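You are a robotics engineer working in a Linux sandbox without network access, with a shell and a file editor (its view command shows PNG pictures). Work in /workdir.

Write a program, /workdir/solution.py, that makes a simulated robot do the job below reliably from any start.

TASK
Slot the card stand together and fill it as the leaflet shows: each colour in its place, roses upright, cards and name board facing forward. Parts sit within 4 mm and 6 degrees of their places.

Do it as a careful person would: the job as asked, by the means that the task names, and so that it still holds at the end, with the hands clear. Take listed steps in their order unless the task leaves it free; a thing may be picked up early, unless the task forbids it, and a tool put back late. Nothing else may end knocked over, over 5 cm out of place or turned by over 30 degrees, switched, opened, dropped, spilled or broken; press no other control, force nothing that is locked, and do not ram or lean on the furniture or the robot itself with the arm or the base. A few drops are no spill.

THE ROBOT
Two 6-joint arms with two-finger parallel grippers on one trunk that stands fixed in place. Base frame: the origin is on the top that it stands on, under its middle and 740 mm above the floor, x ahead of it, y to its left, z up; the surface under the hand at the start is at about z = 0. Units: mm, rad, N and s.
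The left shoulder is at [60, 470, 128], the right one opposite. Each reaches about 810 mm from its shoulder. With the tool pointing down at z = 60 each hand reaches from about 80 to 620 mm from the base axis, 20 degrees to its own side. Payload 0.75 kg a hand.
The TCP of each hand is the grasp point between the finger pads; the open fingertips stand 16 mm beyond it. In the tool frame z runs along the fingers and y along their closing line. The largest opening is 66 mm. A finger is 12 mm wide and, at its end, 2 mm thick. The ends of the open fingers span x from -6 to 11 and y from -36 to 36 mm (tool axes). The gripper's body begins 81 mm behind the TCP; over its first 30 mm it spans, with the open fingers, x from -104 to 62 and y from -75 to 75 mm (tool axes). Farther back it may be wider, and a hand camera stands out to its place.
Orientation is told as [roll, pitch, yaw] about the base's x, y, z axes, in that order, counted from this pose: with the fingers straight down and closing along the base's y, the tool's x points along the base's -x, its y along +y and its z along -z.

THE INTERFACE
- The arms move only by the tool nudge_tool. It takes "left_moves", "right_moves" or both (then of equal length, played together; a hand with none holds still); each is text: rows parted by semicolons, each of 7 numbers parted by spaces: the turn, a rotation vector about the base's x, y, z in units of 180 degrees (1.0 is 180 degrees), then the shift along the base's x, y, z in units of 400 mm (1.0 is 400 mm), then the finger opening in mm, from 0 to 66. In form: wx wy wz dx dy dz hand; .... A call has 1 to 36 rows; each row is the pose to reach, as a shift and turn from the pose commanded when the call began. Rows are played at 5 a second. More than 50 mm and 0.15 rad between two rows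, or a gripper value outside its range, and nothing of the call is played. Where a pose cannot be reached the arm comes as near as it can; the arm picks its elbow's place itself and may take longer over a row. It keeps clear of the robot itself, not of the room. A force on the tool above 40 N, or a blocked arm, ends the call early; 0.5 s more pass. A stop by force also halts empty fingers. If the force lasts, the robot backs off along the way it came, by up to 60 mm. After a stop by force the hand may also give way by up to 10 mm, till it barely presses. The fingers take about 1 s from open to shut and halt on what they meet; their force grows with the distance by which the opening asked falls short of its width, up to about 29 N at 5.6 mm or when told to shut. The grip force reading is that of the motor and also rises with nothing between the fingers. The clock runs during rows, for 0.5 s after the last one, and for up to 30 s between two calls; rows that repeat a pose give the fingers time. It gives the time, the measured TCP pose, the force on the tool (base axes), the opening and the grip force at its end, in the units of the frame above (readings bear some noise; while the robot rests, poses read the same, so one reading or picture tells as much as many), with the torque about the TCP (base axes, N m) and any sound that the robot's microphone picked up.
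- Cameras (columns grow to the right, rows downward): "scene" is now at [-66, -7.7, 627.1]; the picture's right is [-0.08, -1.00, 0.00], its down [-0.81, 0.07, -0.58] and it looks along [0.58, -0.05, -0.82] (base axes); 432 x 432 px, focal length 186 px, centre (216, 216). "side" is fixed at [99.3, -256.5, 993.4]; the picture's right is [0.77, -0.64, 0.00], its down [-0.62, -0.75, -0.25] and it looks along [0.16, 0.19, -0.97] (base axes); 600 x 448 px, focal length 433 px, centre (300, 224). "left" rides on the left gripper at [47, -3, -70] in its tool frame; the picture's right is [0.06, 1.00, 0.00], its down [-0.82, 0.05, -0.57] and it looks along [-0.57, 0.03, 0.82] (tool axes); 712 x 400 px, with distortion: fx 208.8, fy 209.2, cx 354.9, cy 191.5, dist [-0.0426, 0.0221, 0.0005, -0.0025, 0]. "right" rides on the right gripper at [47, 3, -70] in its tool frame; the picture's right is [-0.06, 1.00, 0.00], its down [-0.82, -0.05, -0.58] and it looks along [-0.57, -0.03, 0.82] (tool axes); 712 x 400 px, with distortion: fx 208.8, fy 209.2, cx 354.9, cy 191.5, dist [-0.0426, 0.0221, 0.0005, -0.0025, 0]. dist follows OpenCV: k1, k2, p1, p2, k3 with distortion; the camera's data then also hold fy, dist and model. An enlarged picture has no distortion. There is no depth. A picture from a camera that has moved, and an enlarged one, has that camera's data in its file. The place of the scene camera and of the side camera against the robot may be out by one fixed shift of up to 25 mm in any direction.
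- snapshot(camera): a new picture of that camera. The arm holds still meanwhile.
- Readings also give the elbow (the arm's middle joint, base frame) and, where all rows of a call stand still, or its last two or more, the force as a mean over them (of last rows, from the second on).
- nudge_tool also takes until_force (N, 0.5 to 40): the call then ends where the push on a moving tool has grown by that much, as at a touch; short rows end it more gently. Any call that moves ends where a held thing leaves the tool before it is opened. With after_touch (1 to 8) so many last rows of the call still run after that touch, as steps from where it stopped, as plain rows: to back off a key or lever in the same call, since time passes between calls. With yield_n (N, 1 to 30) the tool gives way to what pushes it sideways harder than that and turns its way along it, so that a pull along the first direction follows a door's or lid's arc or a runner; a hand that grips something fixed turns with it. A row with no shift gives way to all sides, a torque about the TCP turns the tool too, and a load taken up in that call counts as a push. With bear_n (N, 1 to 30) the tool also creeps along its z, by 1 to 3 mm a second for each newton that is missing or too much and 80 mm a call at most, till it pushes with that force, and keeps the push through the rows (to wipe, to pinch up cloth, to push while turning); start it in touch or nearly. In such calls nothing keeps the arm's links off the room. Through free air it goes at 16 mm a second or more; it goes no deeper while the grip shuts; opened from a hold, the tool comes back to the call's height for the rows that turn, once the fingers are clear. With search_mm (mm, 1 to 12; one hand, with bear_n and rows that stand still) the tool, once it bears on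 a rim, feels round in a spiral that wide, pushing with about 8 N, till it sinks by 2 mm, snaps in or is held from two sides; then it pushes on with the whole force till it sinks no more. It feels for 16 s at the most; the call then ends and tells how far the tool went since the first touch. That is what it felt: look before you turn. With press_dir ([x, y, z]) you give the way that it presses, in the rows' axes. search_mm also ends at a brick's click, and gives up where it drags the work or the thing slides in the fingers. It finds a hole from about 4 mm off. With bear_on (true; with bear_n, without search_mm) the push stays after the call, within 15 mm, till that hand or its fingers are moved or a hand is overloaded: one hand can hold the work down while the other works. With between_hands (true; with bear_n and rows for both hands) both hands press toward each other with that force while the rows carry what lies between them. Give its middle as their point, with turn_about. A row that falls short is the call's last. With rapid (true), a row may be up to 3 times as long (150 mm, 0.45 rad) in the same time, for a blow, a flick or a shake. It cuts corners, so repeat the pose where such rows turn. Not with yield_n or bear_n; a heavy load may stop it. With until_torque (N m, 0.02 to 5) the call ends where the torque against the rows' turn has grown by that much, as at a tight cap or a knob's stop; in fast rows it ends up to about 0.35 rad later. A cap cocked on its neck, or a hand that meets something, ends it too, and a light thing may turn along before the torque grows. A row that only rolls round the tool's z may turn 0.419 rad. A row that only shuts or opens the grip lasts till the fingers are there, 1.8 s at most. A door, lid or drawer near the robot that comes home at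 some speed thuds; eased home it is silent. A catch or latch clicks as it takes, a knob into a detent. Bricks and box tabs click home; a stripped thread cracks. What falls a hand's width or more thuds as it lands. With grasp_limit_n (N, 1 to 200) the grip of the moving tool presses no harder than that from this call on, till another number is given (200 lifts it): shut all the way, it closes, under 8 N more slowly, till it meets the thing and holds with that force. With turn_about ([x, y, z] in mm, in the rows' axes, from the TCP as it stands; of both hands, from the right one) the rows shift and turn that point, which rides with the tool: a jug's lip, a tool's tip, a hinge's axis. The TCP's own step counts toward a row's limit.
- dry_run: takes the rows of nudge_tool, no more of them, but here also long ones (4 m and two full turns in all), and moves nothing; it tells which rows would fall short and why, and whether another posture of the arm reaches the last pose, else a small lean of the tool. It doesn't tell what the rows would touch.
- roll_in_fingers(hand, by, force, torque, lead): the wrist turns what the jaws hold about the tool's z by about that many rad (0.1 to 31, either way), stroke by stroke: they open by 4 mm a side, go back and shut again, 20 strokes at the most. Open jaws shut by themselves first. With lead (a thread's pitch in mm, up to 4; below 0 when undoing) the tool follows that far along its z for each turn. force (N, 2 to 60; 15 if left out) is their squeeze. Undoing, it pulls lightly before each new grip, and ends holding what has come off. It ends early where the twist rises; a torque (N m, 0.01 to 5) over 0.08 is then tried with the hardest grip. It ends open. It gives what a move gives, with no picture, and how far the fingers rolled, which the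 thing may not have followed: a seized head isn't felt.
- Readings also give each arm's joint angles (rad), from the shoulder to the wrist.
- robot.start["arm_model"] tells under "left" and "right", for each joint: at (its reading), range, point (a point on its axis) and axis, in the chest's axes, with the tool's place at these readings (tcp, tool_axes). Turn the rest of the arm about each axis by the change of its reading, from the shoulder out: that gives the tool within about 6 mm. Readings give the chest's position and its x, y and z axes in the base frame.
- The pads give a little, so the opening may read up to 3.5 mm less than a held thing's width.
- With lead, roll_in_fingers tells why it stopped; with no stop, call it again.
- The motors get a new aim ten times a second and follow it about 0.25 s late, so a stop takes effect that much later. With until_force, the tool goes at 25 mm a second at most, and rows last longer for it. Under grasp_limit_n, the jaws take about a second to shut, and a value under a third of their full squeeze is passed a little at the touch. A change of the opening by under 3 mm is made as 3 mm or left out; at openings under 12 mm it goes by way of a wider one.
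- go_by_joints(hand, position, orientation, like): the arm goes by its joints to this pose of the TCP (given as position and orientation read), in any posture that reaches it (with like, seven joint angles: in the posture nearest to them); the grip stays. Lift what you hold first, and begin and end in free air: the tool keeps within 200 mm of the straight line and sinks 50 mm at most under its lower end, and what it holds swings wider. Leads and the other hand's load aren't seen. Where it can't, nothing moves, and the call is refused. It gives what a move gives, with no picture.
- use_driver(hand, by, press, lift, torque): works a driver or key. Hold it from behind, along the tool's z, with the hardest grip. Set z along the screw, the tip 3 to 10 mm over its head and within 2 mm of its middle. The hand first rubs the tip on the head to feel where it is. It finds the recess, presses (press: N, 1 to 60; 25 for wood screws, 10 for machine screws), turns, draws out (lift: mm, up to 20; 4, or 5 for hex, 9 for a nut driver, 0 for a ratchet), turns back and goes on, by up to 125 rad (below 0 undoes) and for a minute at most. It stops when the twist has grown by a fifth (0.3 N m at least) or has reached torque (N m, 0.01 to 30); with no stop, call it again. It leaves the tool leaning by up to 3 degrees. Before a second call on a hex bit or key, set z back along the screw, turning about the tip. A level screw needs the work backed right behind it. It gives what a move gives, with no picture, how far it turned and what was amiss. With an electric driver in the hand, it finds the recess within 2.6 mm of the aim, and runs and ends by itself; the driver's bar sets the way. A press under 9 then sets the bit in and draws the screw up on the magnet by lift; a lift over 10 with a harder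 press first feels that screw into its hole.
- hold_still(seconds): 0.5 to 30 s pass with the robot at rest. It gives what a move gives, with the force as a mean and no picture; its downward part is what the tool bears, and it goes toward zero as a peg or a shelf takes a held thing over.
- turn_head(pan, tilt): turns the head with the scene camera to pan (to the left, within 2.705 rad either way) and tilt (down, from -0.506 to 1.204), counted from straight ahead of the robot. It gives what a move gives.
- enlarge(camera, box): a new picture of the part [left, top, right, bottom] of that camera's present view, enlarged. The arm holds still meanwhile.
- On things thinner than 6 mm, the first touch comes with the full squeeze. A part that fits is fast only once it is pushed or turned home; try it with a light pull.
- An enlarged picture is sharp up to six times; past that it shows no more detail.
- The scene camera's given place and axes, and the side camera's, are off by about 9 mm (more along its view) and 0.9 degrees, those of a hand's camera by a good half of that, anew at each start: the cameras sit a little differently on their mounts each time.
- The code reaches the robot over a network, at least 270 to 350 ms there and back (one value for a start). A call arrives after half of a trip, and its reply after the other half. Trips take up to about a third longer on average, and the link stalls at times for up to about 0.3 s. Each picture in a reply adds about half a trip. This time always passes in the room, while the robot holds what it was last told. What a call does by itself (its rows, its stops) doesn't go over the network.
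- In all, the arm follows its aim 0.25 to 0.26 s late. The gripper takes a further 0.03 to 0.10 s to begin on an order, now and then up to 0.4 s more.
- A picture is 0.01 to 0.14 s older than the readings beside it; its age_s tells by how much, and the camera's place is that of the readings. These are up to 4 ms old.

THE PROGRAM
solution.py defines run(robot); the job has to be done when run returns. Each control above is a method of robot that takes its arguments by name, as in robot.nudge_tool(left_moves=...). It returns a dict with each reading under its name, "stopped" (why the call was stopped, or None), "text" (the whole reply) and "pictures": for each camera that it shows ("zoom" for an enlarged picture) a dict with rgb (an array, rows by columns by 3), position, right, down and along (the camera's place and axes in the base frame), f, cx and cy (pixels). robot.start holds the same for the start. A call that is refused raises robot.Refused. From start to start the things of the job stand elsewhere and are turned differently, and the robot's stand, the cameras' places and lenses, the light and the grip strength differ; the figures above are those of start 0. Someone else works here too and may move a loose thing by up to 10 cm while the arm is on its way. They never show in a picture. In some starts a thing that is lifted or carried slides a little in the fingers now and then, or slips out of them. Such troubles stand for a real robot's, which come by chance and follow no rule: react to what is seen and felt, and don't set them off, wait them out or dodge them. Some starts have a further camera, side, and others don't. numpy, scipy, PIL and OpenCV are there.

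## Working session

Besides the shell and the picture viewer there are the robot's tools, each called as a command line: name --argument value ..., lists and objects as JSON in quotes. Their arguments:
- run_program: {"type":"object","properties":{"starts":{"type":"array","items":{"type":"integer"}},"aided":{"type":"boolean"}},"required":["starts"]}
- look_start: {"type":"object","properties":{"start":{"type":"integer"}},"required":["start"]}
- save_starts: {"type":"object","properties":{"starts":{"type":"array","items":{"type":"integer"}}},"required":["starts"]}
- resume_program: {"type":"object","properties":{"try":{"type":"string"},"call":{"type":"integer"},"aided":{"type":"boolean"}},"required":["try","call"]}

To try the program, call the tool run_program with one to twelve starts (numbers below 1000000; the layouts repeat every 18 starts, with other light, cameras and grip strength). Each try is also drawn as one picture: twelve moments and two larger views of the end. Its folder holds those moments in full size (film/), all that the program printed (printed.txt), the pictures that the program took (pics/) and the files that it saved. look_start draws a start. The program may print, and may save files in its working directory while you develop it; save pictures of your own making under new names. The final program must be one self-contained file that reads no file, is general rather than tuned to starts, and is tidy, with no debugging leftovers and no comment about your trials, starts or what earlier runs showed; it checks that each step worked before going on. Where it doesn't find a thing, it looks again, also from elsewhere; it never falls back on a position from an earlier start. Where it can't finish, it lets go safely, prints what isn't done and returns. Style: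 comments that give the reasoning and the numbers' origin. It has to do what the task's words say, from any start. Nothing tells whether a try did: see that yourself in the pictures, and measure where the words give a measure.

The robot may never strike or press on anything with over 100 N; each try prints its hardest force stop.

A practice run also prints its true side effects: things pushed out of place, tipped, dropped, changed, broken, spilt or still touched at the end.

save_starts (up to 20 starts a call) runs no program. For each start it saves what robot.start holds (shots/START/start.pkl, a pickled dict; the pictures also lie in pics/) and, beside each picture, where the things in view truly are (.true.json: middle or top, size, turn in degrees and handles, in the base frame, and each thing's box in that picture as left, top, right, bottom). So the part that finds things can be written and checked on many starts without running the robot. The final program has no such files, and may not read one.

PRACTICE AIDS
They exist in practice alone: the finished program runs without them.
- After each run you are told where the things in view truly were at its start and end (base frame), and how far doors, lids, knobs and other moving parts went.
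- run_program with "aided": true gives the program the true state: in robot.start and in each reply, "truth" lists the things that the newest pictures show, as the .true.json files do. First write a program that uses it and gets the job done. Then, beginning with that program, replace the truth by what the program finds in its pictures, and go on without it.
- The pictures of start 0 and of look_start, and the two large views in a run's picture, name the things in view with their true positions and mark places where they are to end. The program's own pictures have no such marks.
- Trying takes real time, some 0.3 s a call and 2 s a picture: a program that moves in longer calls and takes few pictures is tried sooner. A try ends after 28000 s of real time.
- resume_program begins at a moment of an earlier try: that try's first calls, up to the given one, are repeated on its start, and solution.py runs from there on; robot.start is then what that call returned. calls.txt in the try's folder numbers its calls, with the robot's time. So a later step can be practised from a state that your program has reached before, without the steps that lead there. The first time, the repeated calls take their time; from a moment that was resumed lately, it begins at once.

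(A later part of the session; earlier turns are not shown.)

```bash
cd /workdir/dev; cat p4_arm.py
```

```text
# ----------------------------------------------------------------------------
# Arms. Link lengths are those of robot.start["arm_model"]. The readings are off by
# fixed errors (of the arm's mount and of each joint's zero), which the fit learns.
# ----------------------------------------------------------------------------

SHOULDER = np.array([60.0, 470, 128])
# For each joint: the step to it from the one before, and its axis.
JOINTS = [((0, 0, 0), 2), ((0, 0, 0), 1), ((60, 0, 300), 1), ((0, 0, 0), 2), ((0, 0, 300), 1), ((0, 0, 0), 2)]
UPPER, LOWER, WRIST = np.hypot(60, 300), 300.0, 200.0
ZERO_DOUBT = (1.6, 0.6, 0.6, 3.5, 2.0, 2.2)     # degrees; the wrist is off by most
# Within the joints' ranges, and clear of a straight elbow or wrist.
JOINT_LOW = np.array([-2.6, -1.5, 0.33, -1.9, 0.25, -3.0])
JOINT_HIGH = np.array([2.6, 1.17, 2.85, 1.9, 2.15, 3.0])
DOWN = np.diag([-1.0, 1, -1])       # the tool's axes at roll = pitch = yaw = 0
# Friction holds a joint this far (rad) behind its command, whichever way it goes.
DEAD_BAND = np.array([3, 11, 6, 4, 5, 4]) / 1000
LEVERS = np.array([500, 500, 400, 200, 250, 120])   # mm that the hand or its load goes for a radian


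def link_poses(angles):
    """Each joint's pose against the one before; angles may be a stack of postures."""
    angles = np.asarray(angles, float)
    links = np.zeros(angles.shape + (4, 4)) + np.eye(4)
    for joint, (step, axis) in enumerate(JOINTS):
        i, j = (axis + 1) % 3, (axis + 2) % 3
        link = links[..., joint, :, :]
        link[..., i, i] = link[..., j, j] = np.cos(angles[..., joint])
        link[..., j, i] = np.sin(angles[..., joint])
        link[..., i, j] = -link[..., j, i]
        link[..., :3, 3] = step
    return links


def chain_poses(mount, angles):
    """Poses of the six links and of the tool."""
    links = np.moveaxis(link_poses(angles), -3, 0)
    return list(itertools.accumulate([mount, *links, pose((0, 0, WRIST))], np.matmul))[1:]


def joint_angles(mount, tools):
    """The elbow-up posture for each tool pose; out of reach, the elbow comes out straight."""
    local = inv(mount) @ tools
    wrist = local[..., :3, 3] - WRIST * local[..., :3, 2]
    far = np.linalg.norm(wrist, axis=-1)
    lean = np.arctan2(np.hypot(wrist[..., 0], wrist[..., 1]), wrist[..., 2])
    at_shoulder, at_wrist = (np.arccos(np.clip((a * a + far ** 2 - b * b) / (2 * a * far), -1, 1))
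                             for a, b in ((UPPER, LOWER), (LOWER, UPPER)))
    angles = np.zeros(far.shape + (6,))
    angles[..., 0] = np.arctan2(wrist[..., 1], wrist[..., 0])
    angles[..., 1] = lean - at_shoulder - np.arctan2(60, 300)
    angles[..., 2] = lean + at_wrist - angles[..., 1]
    rest = np.swapaxes(chain_poses(np.eye(4), angles)[2][..., :3, :3], -1, -2) @ local[..., :3, :3]
    angles[..., 3] = np.arctan2(rest[..., 1, 2], rest[..., 0, 2])
    angles[..., 4] = np.arccos(np.clip(rest[..., 2, 2], -1, 1))
    angles[..., 5] = np.arctan2(rest[..., 2, 1], -rest[..., 2, 0])
    return angles


def slack(angles):
    """How far (rad) a posture is inside the limits."""
    return np.minimum(angles - JOINT_LOW, JOINT_HIGH - angles).min(-1)


def camera_pose(picture):
    axes = Rotation.from_matrix(np.c_[picture["right"], picture["down"], picture["along"]]).as_matrix()
    return pose(picture["position"], axes)


class Stopped(Exception):
    """A move was cut short: by a force on the tool, or because the load has left it."""


class Arm:
    def __init__(self, model, name, start):
        self.model, self.name = model, name
        self.side = 1 if name == "left" else -1
        self.shoulder = pose(SHOULDER * [1, self.side, 1])
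        self.mount = parent = model.add(Frame("mount", None, self.shoulder), spread(2.5, (0.4, 0.4, 0.8)))
        self.links, self.zeros = [], []
        for (_, axis), doubt in zip(JOINTS, ZERO_DOUBT):
            self.links.append(model.add(Frame("link", parent, np.eye(4))))
            parent = model.add(Frame("zero", self.links[-1], np.eye(4)), spread(0, doubt), free=[3 + axis])
            self.zeros.append(parent)
        flange = model.add(Frame("flange", parent, pose((0, 0, WRIST))))
        self.hand = model.add(Frame("hand", flange, np.eye(4)), self.WOBBLE)
        self.aim = self.tool_reading(start)
        self.lens = inv(self.aim) @ camera_pose(start["pictures"][name])
        self.camera = model.add(Frame(name, self.hand, self.lens), spread(4, 0.5))
        self.fingers = [model.add(Frame("finger", self.hand, np.eye(4), FINGERS[side])) for side in (1, -1)]
        for finger, side in zip(self.fingers, (1, -1)):
            model.add(Frame("root", finger, np.eye(4), FINGER_ROOTS[side]))
        for parent, shape in ((self.hand, PALM), (self.zeros[3], FOREARM), (self.zeros[1], UPPER_ARM)):
            model.add(Frame("arm", parent, np.eye(4), shape))
        self.angles = joint_angles(self.shoulder, self.aim)
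        # The rows count from the commanded pose, which no reading tells: it is kept here.
        self.aim[:3, :3] = DOWN
        self.wanted = self.angles           # the posture that the last command was to give
        self.way = np.zeros(6)              # the way in which each joint went last
        self.sag = np.zeros(6)              # by how much the command has to make up for gravity
        self.opening = WIDEST
        self.held = None
        self.read(start)

    WOBBLE = spread(0.35, 0.08)     # what the fixed errors leave unexplained

    def tool_reading(self, reply):
        axes = Rotation.from_euler("xyz", reply[self.name + "_orientation"]).as_matrix()
        return pose(reply[self.name + "_position"], axes @ DOWN)

    def set_tool(self, reading):
        before = chain_poses(self.shoulder, self.angles)[-1]
        moved = np.linalg.norm(twist(inv(before) @ reading) * [1, 1, 1, 200, 200, 200])
        self.model.fade(self.hand, np.exp(-(moved + 1) / 150), self.WOBBLE)
        self.angles = joint_angles(self.shoulder, reading)
        self.set_links(self.angles)

    def set_links(self, angles):
        for link, local in zip(self.links, link_poses(angles)):
            link.local = local

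    def read(self, reply):
        self.set_tool(self.tool_reading(reply))
        self.width = reply[self.name + "_width"]
        self.force = np.array(reply[self.name + "_force"], float)
        for finger, side in zip(self.fingers, (1, -1)):
            finger.local = pose((0, side * self.width / 2, 0))

    @property
    def zero_errors(self):
        return np.array([turn_vector(zero.local)[axis] for zero, (_, axis) in zip(self.zeros, JOINTS)])

    def posture(self, tools):
        """The joint readings at which the tool truly has these poses."""
        return joint_angles(self.mount.world, tools @ inv(self.hand.local)) - self.zero_errors

    def chain(self, angles):
        """Where the links and the tool truly are at these joint readings."""
        poses = chain_poses(self.mount.world, angles + self.zero_errors)
        return poses[:-1] + [poses[-1] @ self.hand.local]

    def command(self, angles, may_turn=True):
        """The pose to ask for so that the joints go on to these readings."""
        step = angles - self.wanted
        self.way = np.where(may_turn & (abs(step) > 3e-4), np.sign(step), self.way)
        self.wanted = angles
        return chain_poses(self.shoulder, angles + self.sag + self.way * DEAD_BAND)[-1]

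    def learn_sag(self, share):
        """After a move through free air, what the joints fall short by is put down to gravity."""
        self.sag = np.clip(self.sag + share * (self.wanted - self.angles), -0.06, 0.06)

    def rows(self, aims):
        """The text for nudge_tool that leads through these commanded poses."""
        steps = [np.r_[turn_vector(aim[:3, :3] @ self.aim[:3, :3].T) / np.pi, (aim - self.aim)[:3, 3] / 400]
                 for aim in aims]
        return ";".join(" ".join(f"{value:.6f}" for value in step) + f" {self.opening:.1f}" for step in steps)

    def bulk(self, postures, width, load=None):
        """The pieces of forearm, hand and load at each posture."""
        poses = self.chain(postures)
        hand = hand_pieces(width) if load is None else np.r_[hand_pieces(width), load]
        return np.concatenate([carried(poses[3], FOREARM.solid), carried(poses[-1], hand)], 1)

    @property
    def load(self):
        return None if self.held is None else apply(self.held.local, self.held.shape.solid)


def spaced(first, last, step, turn_step):
    """Poses from after the first to the last, in even steps of at most this size."""
    way = twist(inv(first) @ last)
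    count = int(np.ceil(max(np.linalg.norm(way[:3]) / step, np.linalg.norm(way[3:]) / turn_step, 1e-6)))
    return [between(first, last, (k + 1) / count) for k in range(count)]


class Cell:
    """The robot with its cameras, and the model that is kept in step with it."""

    def __init__(self, robot):
        self.robot, self.model = robot, Model()
        start = robot.start
        self.left, self.right = self.arms = [Arm(self.model, name, start) for name in ("left", "right")]
        self.scene = self.model.add(Frame("scene", None, camera_pose(start["pictures"]["scene"])),
                                    spread((13, 13, 20), 0.8))
        self.lenses = {camera: View(start["pictures"][camera.name], camera)
                       for camera in (self.scene, self.left.camera, self.right.camera)}
        self.gains = {camera: view.gain() for camera, view in self.lenses.items()}

    def other(self, arm):
        return self.arms[arm is self.left]

    def play(self, arm, aims):
        """Send commanded poses, with rows put in between where they are far apart."""
        aims = [step for before, aim in zip([arm.aim] + aims, aims) for step in spaced(before, aim, 45, 0.14)]
        # 20 rows turn by less than half a turn, so the rotation vectors never wrap.
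        for first in range(0, len(aims), 20):
            batch = aims[first:first + 20]
            reply = self.robot.nudge_tool(**{arm.name + "_moves": arm.rows(batch)})
            arm.aim = batch[-1]
            for each in self.arms:
                each.read(reply)
            if reply["stopped"]:
                say('STOPPED', reply['stopped'], tw(arm.hand.world), arm.force, arm.width)  #DEV
                # After a stop the commanded pose is the measured one.
                arm.aim, arm.wanted, arm.way = arm.tool_reading(reply), arm.angles, np.zeros(6)
                raise Stopped(reply["stopped"])

    def follow(self, arm, postures, may_turn=True):
        self.play(arm, [arm.command(angles, may_turn) for angles in postures])

    def travel(self, arm, path):
        """Go from posture to posture, easing in and out so that the soft joints keep to the way."""
        postures = []
        for first, last in zip(path, path[1:]):
            count = int(np.linalg.norm((last - first) * LEVERS) / 30) + 3
            postures += [first + (last - first) * (1 - np.cos(np.pi * (k + 1) / count)) / 2 for k in range(count)]
        self.follow(arm, postures)
        arm.learn_sag(0.8)

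    def line(self, arm, goal, step=12, may_turn=True):
        """Move the tool straight to a true pose."""
        self.follow(arm, arm.posture(np.array(spaced(arm.chain(arm.wanted)[-1], goal, step, 0.1))), may_turn)

    def slide(self, arm, shift, step=12, may_turn=True):
        """Shift the tool from where it was last sent."""
        self.line(arm, shifted(arm.chain(arm.wanted)[-1], shift), step, may_turn)

    def grip(self, arm, opening):
        arm.opening = opening
        self.play(arm, [arm.aim] * 2)

    def dip(self, arm, back, goal, onward):
        """Draw back to one posture, then come in to the goal with each joint going the way in
        which it is to go on. Coming in the same way each time leaves the joints' friction in
        the same state, so what is missed once can be made up for the next time. Joints that
        would hardly move, or the wrong way, are drawn back further and come in early."""
        way = np.where(onward - goal < -1e-3, -1, 1)
        run_up = np.maximum(way * (goal - back), 0)
        rests = np.array([1, 0.77, 0.55, 0.32, 0.18, 0.09, 0])[:, None]
        way_in = goal - way * (rests * run_up + np.maximum(2 * rests - 1, 0) * np.maximum(DEAD_BAND - run_up, 0))
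        self.follow(arm, [*np.linspace(arm.wanted, way_in[0], 4)[1:], *way_in])

    def settle(self, arm, tools, points, tolerance, tries=5):
        """Dip until points of the tool are near enough (mm) to their goals. The three poses of
        the tool are those that the dip comes from, ends at, and is to go on to. Gives False
        where something seems to hold the tool up: a free dip falls short by under 6 mm."""
        back, goal, _ = tools
        line = unit((goal - back)[:3, 3])
        for count in range(tries):
            self.dip(arm, *arm.posture(np.array(tools)))
            misses = apply(goal, points) - apply(arm.hand.world, points)
            along = misses @ line
            across = np.linalg.norm(misses - np.outer(along, line), axis=1).max()
            say('  dip across %.2f' % across, 'along', along, 'joints', (arm.wanted - arm.angles) * 1000, 'way', arm.way.astype(int), 'sag', arm.sag * 1000)  #DEV
            if max(across, along.max()) > 6:
                return False
            # The joints stick and slip, so a dip ends anywhere within 2 mm along its line.
            excess = max(across / tolerance, abs(along).max() / 2.2)
            if excess < 1 + 0.15 * count or count == tries - 1:
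                return True
            arm.learn_sag(0.9 if across > 2 or abs(along).max() > 4 else 0.5)

    def picture(self, camera, points=None):
        """An enlarged picture that shows these points, or else the whole view."""
        lens = self.lenses[camera]
        corner, size = (np.zeros(2), lens.size) if points is None else lens.window(points)
        reply = self.robot.enlarge(camera=camera.name, box=[int(round(edge)) for edge in (*corner, *corner + size)])
        picture = reply["pictures"]["zoom"]
        for arm in self.arms:
            if camera is arm.camera:
                # The arm creeps between readings; the picture tells where it was by then.
                say('   creep', tw(inv(arm.chain(arm.angles)[-1]) @ arm.chain(joint_angles(arm.shoulder, camera_pose(picture) @ inv(arm.lens)))[-1]), arm.name)  #DEV
                arm.set_tool(camera_pose(picture) @ inv(arm.lens))
        return View(picture, camera, self.gains[camera])
```

```bash
cd /workdir/dev; cat p5_plan.py
```

```text
# ----------------------------------------------------------------------------
# Planning: which hand takes a part where, and how the arms get about
# ----------------------------------------------------------------------------

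APPROACH = 70.0     # the hand comes and goes along its fingers over this length
HOVER = 4.0         # a part is lined up this much above its first gate
DIP = 22.0          # longer than the shoulder's dead band


@dataclass(eq=False)
class Kind:
    """How a kind of part is held: by its two faces, near its top edge."""
    shape: Shape
    thickness: float
    opening: float          # of the fingers as they come; the part's neighbours leave no more room
    holds: list             # places for the fingertips: (mm along the part, height)
    lever: float            # how far (mm) off its centre of gravity a hold counts as poor
    rise: float             # the lift that gets it clear of its slot
    play: np.ndarray        # how loosely it stands in a slot
    either_way: bool = False
    along: tuple = (1, 0, 0)
    balance: float = 0.0    # where the centre of gravity is, along the part

    def grasps(self):
        """Tool poses in the part's frame, and what speaks against each."""
        tools, costs = [], []
        along, deepest = np.array(self.along, float), min(height for _, height in self.holds)
        for (spot, height), tilt, flip in itertools.product(self.holds, np.arange(-70, 71, 10), (1, -1)):
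            upright = np.c_[flip * along, np.cross(-UP, flip * along), -UP]
            tool = pose(spot * along + height * UP, turn(np.cross(UP, along) * tilt * DEG) @ upright)
            tools.append(tool @ pose(-TIP))
            shallow = min(height - deepest, 4) / 8
            costs.append(((spot - self.balance) / self.lever) ** 2 + (tilt / 40) ** 2 + shallow)
        tools, costs = np.array(tools), np.array(costs)
        free = clearance(carried(tools, PALM.solid), self.shape.solid).min(1) > 8
        return tools[free], costs[free]

    @property
    def feet(self):
        """Two points of the lower edge that tell how well the part is lined up."""
        return np.outer((-1, 1), self.along) * min(self.shape.high @ self.along, PANEL_X)


def top_holds(spots, heights):
    return list(itertools.product(spots, heights))


LONG_SPOTS = (-70, -45, -20, 0, 20, 45, 70)
LONG_PLAY = spread((1.5, 0.4, 0), (1, 0, 0.3))
PANEL_KIND = Kind(PANEL, 6, 26, [(20, 62), (-5, 40), (52, 85), (-35, 22)], 35, 45, spread((0.4, 1, 0), (0, 0.5, 0.3)),
                  along=(0, 1, 0), balance=20)
RAIL_KIND = Kind(RAIL, 6, 22, top_holds(LONG_SPOTS, [26]), 35, 60, LONG_PLAY, either_way=True)
BOARD_KIND = Kind(BOARD, 6, 22, top_holds(LONG_SPOTS, [24]), 35, 60, LONG_PLAY)
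LEDGE_KIND = Kind(LEDGE, 26, 44, top_holds(LONG_SPOTS, [21]), 28, 60, LONG_PLAY / 2, either_way=True)
CARD_KIND = Kind(CARD, 3, 24, top_holds((-34, -17, 0, 17, 34), [77, 81]), 60, 45, spread((1, 0.5, 0), (3, 0, 0.3)))


class Part(Frame):
    def __init__(self, name, parent, local, kind, colour):
        super().__init__(name, parent, local, kind.shape, colour)
        self.kind = kind


@dataclass
class Seat:
    """A place in the stand."""
    name: str
    parts: list         # any of these may go there
    supports: list      # what it rests on
    local: np.ndarray   # where it is in the frame of the base
    gates: tuple        # heights above it at which the part catches unless it is lined up
    early: float = 1.0  # the fingers let go this much above it
    lean: float = 0.0   # the part comes in leaning forward by this much
    bias: float = 0.0   # it is aimed this much too far back
    entry: tuple = (0, 0, DIP)      # it comes from here to where it is lined up
    part: Part = None   # what has been put there

    def raised(self, target, height, back=0.0):
        """The pose so high above a target, and so far back along the way in."""
        return shifted(target, UP * height + flat(0, 0, yaw_of(target))[:3, :3] @ unit(np.array(self.entry)) * back)

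    @property
    def hover(self):
        return self.gates[0] + HOVER

    def arrival(self, target):
        return self.raised(target, self.hover, np.linalg.norm(self.entry))


@dataclass
class Plan:
    cost: float
    part: Part
    arm: Arm
    grasp: np.ndarray
    slant: float                    # the grasp tips the part over sideways by this much
    turned: bool                    # whether the part goes into its seat back to front
    regrasp: np.ndarray = None      # the other hand's grasp, where the first cannot reach the seat
    meeting: np.ndarray = None      # the part's pose as it changes hands


class Blocked(Exception):
    """No free way was found."""


HAND_GAP = 14.0     # between the two hands as a part changes hands
SLANT = 6 * DEG     # the blocks' slots let a part tip by 8 degrees; this gains 30 mm of reach
MARGIN = 12.0       # on the way, a hand runs up to about 6 mm off its path
# How much more room each piece of Arm.bulk is given, the less well its size is known.
PADDING = np.array([12, 0, 1, 1, 0, 1, 1, 4, 4, 4, 4])
TABLE_TOP = box(-900, 900, -900, 900, -99, 0)
# The scene camera's pole and head; each arm's foot plate and turret.
TRUNK = [taper((-50, 50, -50, 50), (-95, -25, -30, 30), 0, 540), box(-150, 40, -100, 100, 540, 720),
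         *(piece + SHOULDER * [1, side, 0] for side in (1, -1) for piece in
           (box(-95, 95, -95, 95, 0, 25), taper((-65, 65, -65, 65), (-50, 50, -50, 50), 25, 165)))]
LOW_CLUTTER = box(-900, 900, -900, 900, -99, 25)    # other jobs' small things lie about


def release_width(kind):
    """Under 12 mm the fingers would open by way of a wider opening anyway."""
    return max(kind.thickness + 6, 12)


def parked(arm):
    """A posture that leaves the table free, for the other arm and for the scene camera."""
    return joint_angles(arm.shoulder, pose((300, 500 * arm.side, 330), DOWN))


def facing_camera(arm, target, heading, elevation, distance):
    """The tool pose at which the hand's camera sees a point just beyond the fingertips.
    Elevation counts from straight down; the wrist hardly rolls."""
    axes = Rotation.from_euler("yz", [10 * DEG - elevation, heading]).as_matrix() @ DOWN
    sight = axes @ [-np.sin(10 * DEG), 0, np.cos(10 * DEG)]
    return pose(target - distance * sight - axes @ arm.lens[:3, 3], axes)


class Planner:
    def __init__(self, cell, things):
        self.cell, self.things = cell, things
        self.neighbours = []    # room that is left to other jobs' leaflets
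        self.random = np.random.default_rng(0)

    def mark_neighbours(self):
        """Other leaflets stand in line with this job's, 200 mm or more to the side of its things."""
        corners = np.concatenate([thing.corners for thing in self.things])
        far = corners[corners[:, 0] > 350, 1]
        self.neighbours = [box(440, 900, far.max() + 150, 900, 0, 270), box(440, 900, -900, far.min() - 150, 0, 270)]

    def obstacles(self, without=None):
        held = [arm.held for arm in self.cell.arms]
        things = [apply(thing.world, thing.shape.solid) for thing in self.things
                  if thing is not without and thing not in held]
        return np.concatenate([np.array([TABLE_TOP, *TRUNK, *self.neighbours]), *things])

    def surroundings(self, arm):
        """All that an arm has to pass on its way."""
        other = self.cell.other(arm)
        bulk = other.bulk(other.wanted[None], max(other.width, other.opening), other.load)[0]
        return np.concatenate([self.obstacles(), [LOW_CLUTTER], bulk])

    @staticmethod
    def room(arm, postures, width, fixed, load=None, most=25.0):
        free = clearance(arm.bulk(postures, width, load), fixed, most + PADDING.max())
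        free[:, :len(PADDING)] -= PADDING
        return free.min(1)

    def strain(self, arm, stops, fixed):
        """What speaks against each of a list of courses, inf where it is impossible.
        A course has one pose from each stop: (tool poses, opening of the fingers)."""
        postures = [arm.posture(tools) for tools, _ in stops]
        spare = np.min([slack(angles) for angles in postures], axis=0)
        room = np.where(spare > 0, 9.0, 0)
        for angles, (_, width) in zip(postures, stops):
            left = room > 1
            room[left] = np.minimum(room[left], self.room(arm, angles[left], width, fixed))
        return np.where(room > 1, ((9 - room) / 6) ** 2 + (np.maximum(0.25 - spare, 0) / 0.2) ** 2, np.inf)

    def taking(self, arm, part, slant):
        kind = part.kind
        tools = part.world @ pose(rotation=slant * np.array(kind.along)) @ kind.grasps[0]
        stops = [(backed(tools, far), kind.opening) for far in (0, APPROACH / 2, APPROACH)]
        stops.append((shifted(tools, UP * kind.rise), kind.thickness))
        return self.strain(arm, stops, self.obstacles(part)) + 4 * (slant != 0)

    def placing(self, arm, part, grasps, seat, target):
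        """The strain for each grasp: one row, and a second where the part may go in back to front."""
        kind, rows = part.kind, []
        for facing in (np.eye(4), HALF_TURN)[:1 + kind.either_way]:
            tools = seat.raised(target, seat.early) @ facing @ grasps
            stops = [(tools, kind.thickness), (seat.arrival(target) @ facing @ grasps, kind.thickness)]
            stops += [(backed(tools, far), release_width(kind)) for far in (20, APPROACH)]
            rows.append(self.strain(arm, stops, self.obstacles(part)))
        return np.array(rows)

    def choose(self, seat, target, parts):
        """The best way to bring one of the parts to a seat: with one hand if that is possible."""
        kind = parts[0].kind
        tools, poor = kind.grasps
        places = {arm: self.placing(arm, parts[0], tools, seat, target) for arm in self.cell.arms}
        holder = next((arm for arm in self.cell.arms if arm.held), None)
        if holder:
            grasps = inv(holder.held.local)[None]
            options = [(holder, holder.held, 0, grasps, np.zeros(1), self.placing(holder, holder.held, grasps, seat, target))]
        else:
            options = [(arm, part, slant, tools, self.taking(arm, part, slant) + poor, places[arm])
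                       for arm in self.cell.arms for part in parts for slant in (0, SLANT, -SLANT)]
        plans = []
        for arm, part, slant, grasps, take, place in options:
            facing, index = np.unravel_index((take + place).argmin(), place.shape)
            plans.append(Plan((take + place).min(), part, arm, grasps[index], slant, facing == 1))
        best = min(plans, key=lambda plan: plan.cost)
        for arm, part, slant, grasps, take, _ in options:
            if best.cost > 6:
                place = places[self.cell.other(arm)]
                for cost, give, second in self.pairs(kind, grasps, take, place.min(0) + poor, best.cost - 3):
                    meeting = self.meeting(arm, part, grasps[give], tools[second])
                    if meeting is not None:
                        best = Plan(cost + 3, part, arm, grasps[give], slant, place[:, second].argmin() == 1,
                                    tools[second], meeting)
                        break
        if np.isinf(best.cost):
            raise Blocked("no grasp reaches both the part and its place")
        return best

    @staticmethod
    def pairs(kind, grasps, give, take, most):
        """Pairs of grasps that leave room for both hands at once, the best first."""
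        hand = hand_pieces(kind.opening)
        found = []
        for first in np.argsort(give)[:40]:
            seconds = np.flatnonzero(give[first] + take < most)
            if len(seconds):
                free = clearance(carried(kind.grasps[0][seconds], hand), apply(grasps[first], hand), HAND_GAP + 1).min(1)
                found += [(give[first] + take[second], first, second) for second in seconds[free > HAND_GAP]]
        return sorted(found)[:25]

    def meeting(self, giver, part, give, take):
        """A pose in mid-air, as low as may be, at which both hands can hold the part."""
        taker, kind = self.cell.other(giver), part.kind
        centres = np.array(list(itertools.product((140, 210, 280, 350, 420), (-110, 0, 110), (110, 170, 230, 290))))
        roll_axis = np.cross(UP, kind.along)
        rolls = [(yaw, roll) for yaw in np.arange(0, 360, 30) for roll in (-20, 0, 20)]
        poses = np.repeat([pose(rotation=UP * yaw * DEG) @ pose(rotation=roll_axis * roll * DEG)
                           @ pose(-UP * kind.shape.high[2] / 2) for yaw, roll in rolls], len(centres), axis=0)
        poses[:, :3, 3] += np.tile(centres, (len(rolls), 1))
        costs = poses[:, 2, 3] / 150 + 8 * (1 - poses[:, 2, 2])
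        fixed = np.concatenate([self.obstacles(part), [LOW_CLUTTER]])
        courses = [(arm, arm.posture(backed(poses @ grasp, far)))
                   for arm, grasp in ((giver, give), (taker, take)) for far in (0, APPROACH)]
        spare = np.min([slack(postures) for _, postures in courses], axis=0)
        costs += np.where(spare > 0.05, (np.maximum(0.35 - spare, 0) / 0.2) ** 2, np.inf)
        rows = np.argsort(costs)[:min(np.isfinite(costs).sum(), 120)]
        rows = rows[clearance(carried(poses[rows], kind.shape.solid), fixed).min(1) > 25]
        for arm, postures in courses:
            rows = rows[self.room(arm, postures[rows], kind.opening, fixed) > 20]
        for row in rows:
            bulk = giver.bulk(courses[0][1][row][None], kind.opening)[0]
            if self.room(taker, courses[2][1][row][None], kind.opening, bulk)[0] > HAND_GAP - 5:
                return poses[row]
        return None

    def viewpoints(self, arm, centre, distances, room, keep_out=()):
        """The postures, with so much room round them, from which the hand's camera sees a point."""
        tools = np.array([facing_camera(arm, centre, heading * DEG, elevation * DEG, distance) for distance in distances
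                          for elevation in (15, 35, 55, 70) for heading in range(0, 360, 20)])
        postures = arm.posture(tools)
        postures = postures[slack(postures) > 0.1]
        fixed = np.concatenate([self.surroundings(arm), np.reshape(keep_out, (-1, 8, 3))])
        return postures[self.room(arm, postures, WIDEST, fixed, most=room + 1.0) > room]

    def route(self, arm, goal):
        """Postures to go straight between (in joint angles) so as to get to a goal."""
        fixed, load = self.surroundings(arm), arm.load
        width = arm.width if arm.held else max(arm.width, arm.opening)
        ends = np.array([arm.wanted, goal])
        end_room = self.room(arm, ends, width, fixed, load)
        if end_room[1] < 1:
            raise Blocked("the goal is taken")

        def free(postures):
            # Close to the ends there need be no more room than there is at them.
            far = np.linalg.norm((postures[:, None] - ends) * LEVERS, axis=2)
            need = np.clip((end_room - 3 + 0.03 * far).min(1), 0.5, MARGIN)
            return self.room(arm, postures, width, fixed, load) >= need

        @functools.cache
        def passable(a, b):
            return free(np.linspace(nodes[a], nodes[b], int(lengths[a, b] / 12) + 2)).all()

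        nodes = [parked(arm)]
        for tool in arm.chain(ends)[-1]:
            inward = unit((arm.shoulder - tool)[:3, 3] * [1, 1, 0])
            tools = [shifted(tool, UP * rise + inward * pull) for rise in (35, 80, 150) for pull in (0, 60, 140)]
            nodes += list(arm.posture(np.array(tools + [backed(tool, 50), backed(tool, 120)])))
        nodes = np.array(nodes)
        mixes = self.random.random((30, 6))
        nodes = np.r_[nodes, mixes * self.random.choice(nodes, 30) + (1 - mixes) * self.random.choice(nodes, 30)]
        nodes = np.r_[ends, nodes[(slack(nodes) > 0) & free(nodes)]]
        lengths = np.linalg.norm((nodes[:, None] - nodes) * LEVERS, axis=2) + 50
        while True:
            totals, before = dijkstra(lengths, indices=1, return_predecessors=True)
            if np.isinf(totals[0]):
                raise Blocked("no free way")
            path = [0]
            while path[-1] != 1:
                path.append(before[path[-1]])
            closed = next((leg for leg in zip(path, path[1:]) if not passable(*sorted(leg))), None)
            if closed is None:
                return nodes[path]
            lengths[closed] = lengths[closed[::-1]] = np.inf
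```

```bash
cd /workdir/dev; cat p6_find.py h_dev.py dbg2.py tile.py ed.py
```

```text
# ----------------------------------------------------------------------------
# Finding things: a coarse search of the table by colour, then the fit to edges
# ----------------------------------------------------------------------------

GRID = 4.0      # mm between the places that are tried
YAW_STEP = 4    # degrees; leaves the end of a ledge 4 mm off at most
WORKPLACE = ((-60, 660), (-560, 480))   # what either hand can reach
UNSEEN = 0.4    # the likeness of what is hidden
WOODS = (PALE_WOOD, DARK_WOOD)


def unlike(rgb, colour):
    """How far pixels are from a colour as it looks anywhere between shade and full light."""
    shades = tones(rgb)
    return np.sqrt(np.min([((shades - tones(np.array(colour) * light)) ** 2).sum(-1)
                           for light in (0.45, 0.65, 1.0)], axis=0))


def likeness(image, colours):
    """0 to 1: the odds that a pixel shows one of these colours, not the table, paper or something else."""
    rivals = [colour for colour in (tuple(TABLE), PAPER) if colour not in colours]
    # From light to light, a colour scatters by about 0.05 on this scale.
    odds, others = (np.exp(-(np.min([unlike(image, colour) for colour in palette], axis=0) / 0.09) ** 2 / 2)
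                    for palette in (colours, rivals))
    return (odds / (odds + others + 0.08)).astype(np.float32)


def covered(view, pieces):
    """The pixels of a view that show these pieces."""
    mask = np.zeros(view.image.shape[:2], np.uint8)
    for piece in apply(inv(view.camera.world), pieces):
        if piece[:, 2].min() > 10:
            cv2.fillConvexPoly(mask, cv2.convexHull(view.project(piece).round().astype(np.int32)), 1)
    return mask > 0


def probes(bodies, random):
    """In the frame of the first body: points inside each, and pairs of points just beside the
    foot and the top of them all. From any side, one of each pair is seen past the bodies."""
    inside, corners = [], []
    for body in bodies:
        local, sizes = inv(bodies[0].world) @ body.world, np.ptp(body.shape.plain, axis=1).prod(1)
        pieces = random.choice(body.shape.plain, 12 + 36 // len(bodies), p=sizes / sizes.sum())
        inside.append(apply(local, np.einsum("nk,nkd->nd", random.dirichlet([0.3] * 8, len(pieces)), pieces)))
        corners.extend(apply(local, body.shape.plain))
    low, high = np.min(corners, (0, 1)), np.max(corners, (0, 1))
    # Until the camera's height is known, things may look 6 % larger than they are.
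    margin = (5 + 0.03 * (high - low)) * [1, 1, 0]
    low, high = low - margin, high + margin
    beside = []
    for axis, end in itertools.product((0, 1), (low, high)):
        for share in (0.1, 0.37, 0.63, 0.9) if high[1 - axis] - low[1 - axis] > 60 else (0.35, 0.65):
            point = np.where(np.arange(2) == axis, end[:2], (low + share * (high - low))[:2])
            if not (bodies[0].shape is LEAFLET and axis == 1 and end is high):      # it hides what is behind it
                beside.append([(*point, low[2]), (*point, high[2])])
    return inside, np.array(beside)


def likely_poses(views, bodies, palettes, known, yaws, count):
    """The places and turns on the table at which a group of bodies, with a palette of colours
    for each, best suits some pictures. The known pieces hide what lies behind them."""
    pad = 60    # cells; the leaflet's probes reach furthest from the origin
    xs, ys = (np.arange(low - pad * GRID, high + pad * GRID, GRID) for low, high in
              WORKPLACE)
    table = np.stack([*np.meshgrid(xs, ys, indexing="ij"), np.zeros((len(xs), len(ys)))], -1)
    hidden = [covered(view, known) for view in views]

    @functools.cache
    def maps(palette):
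        return [np.where(mask, np.float32(np.nan), likeness(view.image, palette)) for view, mask in zip(views, hidden)]

    @functools.cache
    def level(palette, height):
        seen = np.array([cv2.remap(image, view.pixels(table + UP * height).astype(np.float32), None,
                                   cv2.INTER_LINEAR, borderValue=np.nan) for view, image in zip(views, maps(palette))])
        return ((np.nansum(seen, 0) + 0.01 * UNSEEN) / (np.isfinite(seen).sum(0) + 0.01)).astype(np.float32)

    def under(palette, point):
        i, j = np.round(point[:2] / GRID).astype(int) + pad
        return level(palette, round(point[2] / 8) * 8)[i:len(xs) - 2 * pad + i, j:len(ys) - 2 * pad + j]

    inside, beside = probes(bodies, np.random.default_rng(0))
    bare = (tuple(TABLE),)
    peaks = []
    for yaw in np.arange(*yaws, YAW_STEP) * DEG:
        turned = flat(0, 0, yaw)
        score = sum(under(palette, point) for palette, points in zip(palettes, inside)
                    for point in apply(turned, points)) / sum(map(len, inside))
        score += 0.6 * sum(np.maximum(under(bare, foot), under(bare, top))
                           for foot, top in apply(turned, beside)) / len(beside)
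        tops = np.argwhere(score >= cv2.dilate(score, np.ones((7, 7))))
        tops = tops[np.argsort(-score[tuple(tops.T)])[:count]]
        peaks += [(score[i, j], xs[i + pad], ys[j + pad], yaw) for i, j in tops]
    found = []
    for _, x, y, yaw in sorted(peaks, reverse=True):
        if len(found) < count and all(np.hypot(x - other[0], y - other[1]) > 20 or np.cos(yaw - other[2]) < 0.95
                                      for other in found):
            found.append((x, y, yaw))
    return found


AWAY = pose((0, 0, -9000))      # where a thing is kept in the model until it is found
CARD_PALETTE = tuple(CARD_COLOURS.values())


def is_away(body):
    return body.world[2, 3] < -999


def matching(quality, bodies):
    """The share of these bodies' edges that a fit has found. Right fits give 0.7 to 1, wrong ones under 0.55."""
    shares, counts = np.array([quality[body] for body in bodies]).T
    return shares @ counts / (counts.sum() + 3)


class Finder:
    """The things of the job, and the search for those that stand on the table."""

    def __init__(self, cell):
        self.cell, self.model, self.things = cell, cell.model, []
        self.base = self.add(Frame("base", None, AWAY, BASE, DARK_WOOD))
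        blocks = [self.add(Frame(name + " block", None, AWAY, shape, DARK_WOOD)) for name, shape in
                  (("card", CARD_BLOCK), ("panel", PANEL_BLOCK), ("board", BOARD_BLOCK))]
        self.panels = [self.add(Part("panel", blocks[1], pose((x, 0, 5)), PANEL_KIND, PALE_WOOD)) for x in (-22, 22)]
        self.cards = [self.add(Part("card", blocks[0], pose((x, y, 5)), CARD_KIND, BLACK))
                      for x in (-54, 54) for y in (-60, 0, 60)]
        self.board = self.add(Part("name board", blocks[2], pose((0, -21, 5)), BOARD_KIND, TEAL))
        self.rail = self.add(Part("back rail", blocks[2], pose((0, 21, 5)), RAIL_KIND, PALE_WOOD))
        self.ledges = [self.add(Part("ledge", None, AWAY, LEDGE_KIND, PALE_WOOD)) for _ in range(3)]
        self.leaflet = self.add(Frame("leaflet", None, AWAY, LEAFLET, PAPER))

    def add(self, frame):
        self.things.append(frame)
        return self.model.add(frame, frame.kind.play if frame.parent else spread(0, 0))

    @property
    def roots(self):
        """What stands on the table itself. The plainest to see come first: they correct
        the camera's pose and account for clutter."""
        return [thing for thing in self.things if thing.parent is None]

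    def group(self, root):
        """A thing and all that rests on it."""
        return [body for body in self.things if root in body.chain()]

    def palette(self, body):
        if body in self.cards:
            return CARD_PALETTE
        return WOODS if tuple(body.colour) in WOODS else (tuple(body.colour),)

    def locate(self, root, views):
        """Search the workplace for a thing that stands on the table; tells whether it was found."""
        model, bodies = self.model, self.group(root)
        lost = model.state()
        known = np.concatenate([apply(body.world, body.shape.solid) for body in model.frames
                                if body.shape is not None and body not in bodies and not is_away(body)])
        unread = is_away(root) and root.shape is CARD_BLOCK
        if root is self.leaflet:
            yaws = (-130, -50)      # it faces the robot
        elif not is_away(root):
            yaws = yaw_of(root.world) / DEG + np.array([-80, 81])   # its front is to stay its front
        else:
            yaws = (0, 180) if root.shape in (BASE, LEDGE, CARD_BLOCK) else (0, 360)
        guesses = likely_poses(views, bodies, [self.palette(body) for body in bodies], known, yaws, 14)
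        if not is_away(root):
            guesses.insert(0, (*root.world[:2, 3], yaw_of(root.world)))
        best = (0.0, lost)
        for rank, guess in enumerate(guesses):
            model.restore(lost)
            model.reset(root, None, flat(*guess), spread((60, 60, 0), (0, 0, 3)))
            # The place found holds against the cameras, whose own poses may be far more in doubt.
            seeing = [view for view in views if view.inside(view.pixels(root.corners)).any()]
            for view in seeing:
                model.covariance = model.foreseen(view, [root], 40)
            if unread and seeing:
                # The edges are told by their colours, and the colours are read between the edges.
                guessed = model.state()
                self.read_colours(seeing)
                model.fit(seeing, bodies)
                self.read_colours(seeing)
                model.restore(guessed)
            share = matching(model.fit(seeing, bodies), bodies)
            say('  try', root.name, np.round(guess[:2]), int(guess[2] / DEG), '->', tw(root.world)[[0, 1, 5]], round(share, 2))  #DEV
            best = max(best, (share, model.state()), key=lambda item: item[0])
            if best[0] > (0.7 if rank > 4 else 0.9):
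                break
        model.restore(best[1] if best[0] > 0.6 else lost)
        if unread and best[0] > 0.6:
            self.read_colours(views)
        return best[0] > 0.6

    def seen_colours(self, view, body, points):
        """The colours at those points of a body's faces that a view shows."""
        local = apply(inv(view.camera.world) @ body.world, points)
        pixels = view.project(local)
        shown = view.inside(pixels) & (self.model.trace(view, view.rays(pixels))[0] > local[:, 2] - 0.5)
        return view.colours(pixels[:, None])[shown, 0]

    def read_colours(self, views):
        """Give each card its colour, by the band along its top; there is one of each."""
        band = np.mgrid[-40:41:10, -1.5:2:3, 80:89:4].reshape(3, -1).T
        costs = []
        for card in self.cards:
            seen = np.concatenate([self.seen_colours(view, card, band) for view in views])
            costs.append([np.minimum(unlike(seen, colour), 0.3).sum() / (len(seen) + 1) for colour in CARD_PALETTE])
        for card, index in zip(self.cards, linear_sum_assignment(costs)[1]):
            card.name, card.colour = list(CARD_COLOURS)[index], np.array(CARD_PALETTE[index], float)

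    def read_print(self, view, part):
        """Above 0 if this view shows that a card or the board has its print on the side that
        counts as its front, below 0 if it is on the other; the more, the clearer. Backs are plain."""
        to_camera = unit(apply(inv(part.world), view.camera.world[:3, 3]))
        side = np.sign(to_camera[1])
        points = np.mgrid[-20:21:4, 0:1, 36:66:4] if part in self.cards else np.mgrid[-60:61:2, 0:1, 13:24:2]
        seen = self.seen_colours(view, part, points.reshape(3, -1).T + (0, side * part.shape.high[1], 0))
        if abs(to_camera[1]) < 0.25 or len(seen) < 30:
            return 0
        white = (unlike(seen, PAPER) < unlike(seen, part.colour)).mean()
        say('   print', part.name, side, round(to_camera[1], 2), len(seen), white.round(2))  #DEV
        return abs(to_camera[1]) * (-side if white > 0.25 else side)

# ---- dev helpers
import re,pickle,time,os,sys
np.set_printoptions(suppress=True,linewidth=250,precision=2)
LOG=open('log.txt','w')
def say(*a): print(*a,file=LOG,flush=True)
def tw(p): t=twist(p);return np.r_[t[:3],t[3:]/DEG].round(2)
def dg(t): return np.r_[t[:3],t[3:]/DEG].round(2)
COUNT=[0]
def draw(model,view,bodies,tag=''):
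    im=view.rgb[...,::-1].copy();im=(255*(im/255.)**.8).astype('u1')
    s=model.samples(view,bodies,spacing=8,most=16) if bodies else []
    if len(s):
        p,q=edge_candidates(view,s,5);o,m=nearest(p,q,np.zeros(len(s)),1.0)
        for u,k in zip(s.pixel,m): cv2.circle(im,tuple((u*8).round().astype(int)),7,(0,255,0) if k>.2 else (0,0,255),-1,cv2.LINE_AA,3)
    os.makedirs('fit',exist_ok=True);COUNT[0]+=1;cv2.imwrite('fit/%03d_%s.jpg'%(COUNT[0],tag.replace(' ','_')),im,[cv2.IMWRITE_JPEG_QUALITY,88]);return COUNT[0]
def scene_from_truth(m,truth):
    fl=spread([1,1,0],[0,0,.7]);B={};th={}
    for t in truth: th.setdefault(t['name'],[]).append(t)
    F=lambda t,z=0:flat(t['centre'][0],t['centre'][1],t['yaw']*DEG,z)
    def add(n,par,loc,sh,col,sg): B[n]=m.add((Part if isinstance(sh,Kind) else Frame)(n,par,loc,sh,col),sg);return B[n]
    b=F(th['card stand base'][0])
    if -b[:2,1]@[-.7,1]<0: b=b@flat(0,0,np.pi)
    add('base',None,b,BASE,DARK_WOOD,fl)
    ps=th['stepped side panel'];c=np.mean([p['centre'] for p in ps],0)
    pb=add('pb',None,flat(c[0],c[1],ps[0]['yaw']*DEG),PANEL_BLOCK,DARK_WOOD,fl)
    kit={'panels':[add('panel%d'%k,pb,pose((x,0,5)),PANEL_KIND,PALE_WOOD,spread([.4,1,0],[0,.3,.3])) for k,x in enumerate((22,-22))]}
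    kit['ledges']=[add('ledge%d'%k,None,F(t),LEDGE_KIND,PALE_WOOD,fl) for k,t in enumerate(th['card ledge'])]
    c=np.mean([th['name board'][0]['centre'],th['back rail'][0]['centre']],0)
    bb=add('bb',None,flat(c[0],c[1],th['name board'][0]['yaw']*DEG),BOARD_BLOCK,DARK_WOOD,fl)
    kit['board']=[add('board',bb,pose((0,-21,5)),BOARD_KIND,TEAL,spread([1,.4,0],[.5,0,.3]))]
    kit['rail']=[add('rail',bb,pose((0,21,5)),RAIL_KIND,PALE_WOOD,spread([1,.4,0],[.5,0,.3]))]
    cs=th['greeting card'];yw=cs[0]['yaw']*DEG;c=np.mean([p['centre'] for p in cs],0)
    cb=add('cb',None,flat(c[0],c[1],yw)@pose((0,-.8,0)),CARD_BLOCK,DARK_WOOD,fl)
    for (x,y),c in zip([(x,y) for y in(-60,0,60) for x in(-54,54)],['purple','blue','red','pink','yellow','green']):
        kit[c]=[add(c,cb,pose((x,y,5)),CARD_KIND,CARD_COLOURS[c],spread([1,.5,0],[3,0,.3]))]
    return B,kit
def describe(p):
    def d(g):
        al=np.array(p.part.kind.along);tip=apply(g,TIP);return '%d/%d/%d'%(round(tip@al),round(tip[2]),round(np.degrees(np.arcsin(-g[:3,2]@al))))
    return '%s %.1f %s'%(p.arm.name[0],p.cost,d(p.grasp))+('s' if p.slant else '')+('' if p.regrasp is None else '>'+d(p.regrasp)+'@'+str(p.meeting[:3,3].astype(int)))
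class Counted:
    def __init__(s,robot,n=0): s.robot,s.n,s.start=robot,n,robot.start;s.t=0
    def __getattr__(s,name):
        f=getattr(s.robot,name)
        if name=='Refused': return f
        def g(**k):
            s.n+=1;r=f(**k);s.t=r.get('time',s.t)
            for line in r.get('text','').split('\n'):
                if line and not re.match(r'(time|left|right)(_[a-z_ ]+)?:|chest |head pan|(left|right) joints allow|stops so far|stopped in',line) and name!='enlarge': say('TEXT',s.n,line[:200])
            return r
        return g
def _names(): return {id(v):k for k,v in globals().items() if isinstance(v,(type,Shape,Kind))and getattr(v,'__module__',None)==Shape.__module__}
def checkpoint(job,tag):
    names=_names();robot=job.cell.robot
    class P(pickle.Pickler):
        def persistent_id(s,o): return 'ROBOT' if o is robot else names.get(id(o))
    os.makedirs('state',exist_ok=True);P(open('state/%03d_%s.pkl'%(robot.n,tag.replace(' ','_')),'wb')).dump((job,COUNT[0]))
    say('CHECKPOINT',robot.n,tag,'t',robot.t,'wall',int(time.time()-T0))
def unpickle(path,robot=None):
    class U(pickle.Unpickler):
        def persistent_load(s,k): return robot if k=='ROBOT' else globals()[k]
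    job,COUNT[0]=U(open(path,'rb')).load();return job
T0=time.time();RESUME=None
def run(robot):
    import traceback
    try:
        if RESUME: unpickle(RESUME,Counted(robot,int(os.path.basename(RESUME).split('_')[0]))).work()
        else: Job(Counted(robot)).work()
    except Exception as e:
        say(traceback.format_exc());print('CRASH',repr(e)[:200])
    else: print('DONE')
    say('END wall',int(time.time()-T0))
def load(k):
    s=pickle.load(open('/workdir/shots/%d/start.pkl'%k,'rb'));th={}
    for f in glob.glob('/workdir/shots/%d/pics/*.true.json'%k):
        j=json.load(open(f));j=j if isinstance(j,list) else j['things']
        for t in j: th[t['name'],tuple(t['centre'])]=t
    s['truth']=list(th.values());return s
class Fake:
    def __init__(s,k): s.start=load(k)
def tile(ims,cols,out):
    h=max(i.shape[0] for i in ims);w=max(i.shape[1] for i in ims);rows=-(-len(ims)//cols);W=np.zeros((rows*h,cols*w,3),'u1')
    for k,i in enumerate(ims): W[k//cols*h:k//cols*h+i.shape[0],k%cols*w:k%cols*w+i.shape[1]]=i
    cv2.imwrite(out,W)
import glob,json
def survey(k):
    out,tr,w=pickle.load(open('/workdir/data/survey%d.pkl'%k,'rb'));th={}
    for t in (tr or [])+sum([o[1] or [] for o in out],[]): th[t['name'],tuple(t['centre'])]=t
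    return [o[0] for o in out],list(th.values())
_load=load
def load(k):
    s=_load(k);s['truth']=survey(k)[1];return s

def leaf_truth(k):
    for f in glob.glob('/workdir/shots/%d/pics/*.true.json'%k):
        for t in json.load(open(f))['things']:
            if t['name']=='card stand leaflet': return flat(t['centre'][0],t['centre'][1],t['yaw']*DEG)@pose((0,-96.5,0))
def found_job(k):
    j=Job(Fake(k));W,names=pickle.load(open('/workdir/data/found%d.pkl'%k,'rb'))
    for x,w in zip(list(j.kit.roots),W): x.local=w
    for x,n in zip(j.kit.cards,names): x.name=n;x.colour=np.array(CARD_COLOURS[n],float);j.model.turn_round(x)
    for a in j.arms: a.wanted=a.angles=parked(a);a.set_links(a.angles)
    j.planner.mark_neighbours();j.seats=seats_of(j.kit);return j
def pic(run,n):
    j=json.load(open('/workdir/runs/%s/pics/%03d_zoom.json'%(run,n)));j['rgb']=cv2.imread('/workdir/runs/%s/pics/%03d_zoom.png'%(run,n))[...,::-1].copy();return j
def cp(run,n): return unpickle(glob.glob('/workdir/runs/%s/state/%03d_*'%(run,n))[0])
def view_of(j,p):
    c=min(j.cell.lenses,key=lambda c:np.linalg.norm(c.world[:3,3]-p['position']));return View(p,c,j.cell.gains[c])
import cv2,numpy as np,sys,glob
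# usage: tile.py run:n1,n2 run:n3 ... -> /tmp/v.png (3 columns)
a=[]
for arg in sys.argv[1:]:
    d,ns=arg.split(':')
    for n in ns.split(','):
        f=glob.glob('/workdir/runs/%s/fit/%03d_*'%(d,int(n)))[0];x=cv2.imread(f);s=min(560/x.shape[1],330/x.shape[0]);x=cv2.resize(x,None,fx=s,fy=s,interpolation=cv2.INTER_AREA)
        x=cv2.copyMakeBorder(x,0,330-x.shape[0],0,560-x.shape[1],0);cv2.putText(x,f.split('/')[-1][:-4],(4,14),0,.5,(255,255,0),1);a.append(x)
while len(a)>3 and len(a)%3: a.append(a[0]*0)
cv2.imwrite('/tmp/v.png',np.vstack([np.hstack(a[i:i+3]) for i in range(0,len(a),3)]))
def sub(f,a,b,n=1):
    s=open(f).read();assert s.count(a)>=1,(f,a);assert n!=1 or s.count(a)==1,(f,a,s.count(a));open(f,'w').write(s.replace(a,b))
def cut(f,a,b,new):
    s=open(f).read();i=s.index(a);j=s.index(b,i) if b else len(s);open(f,'w').write(s[:i]+new+s[j:])
```

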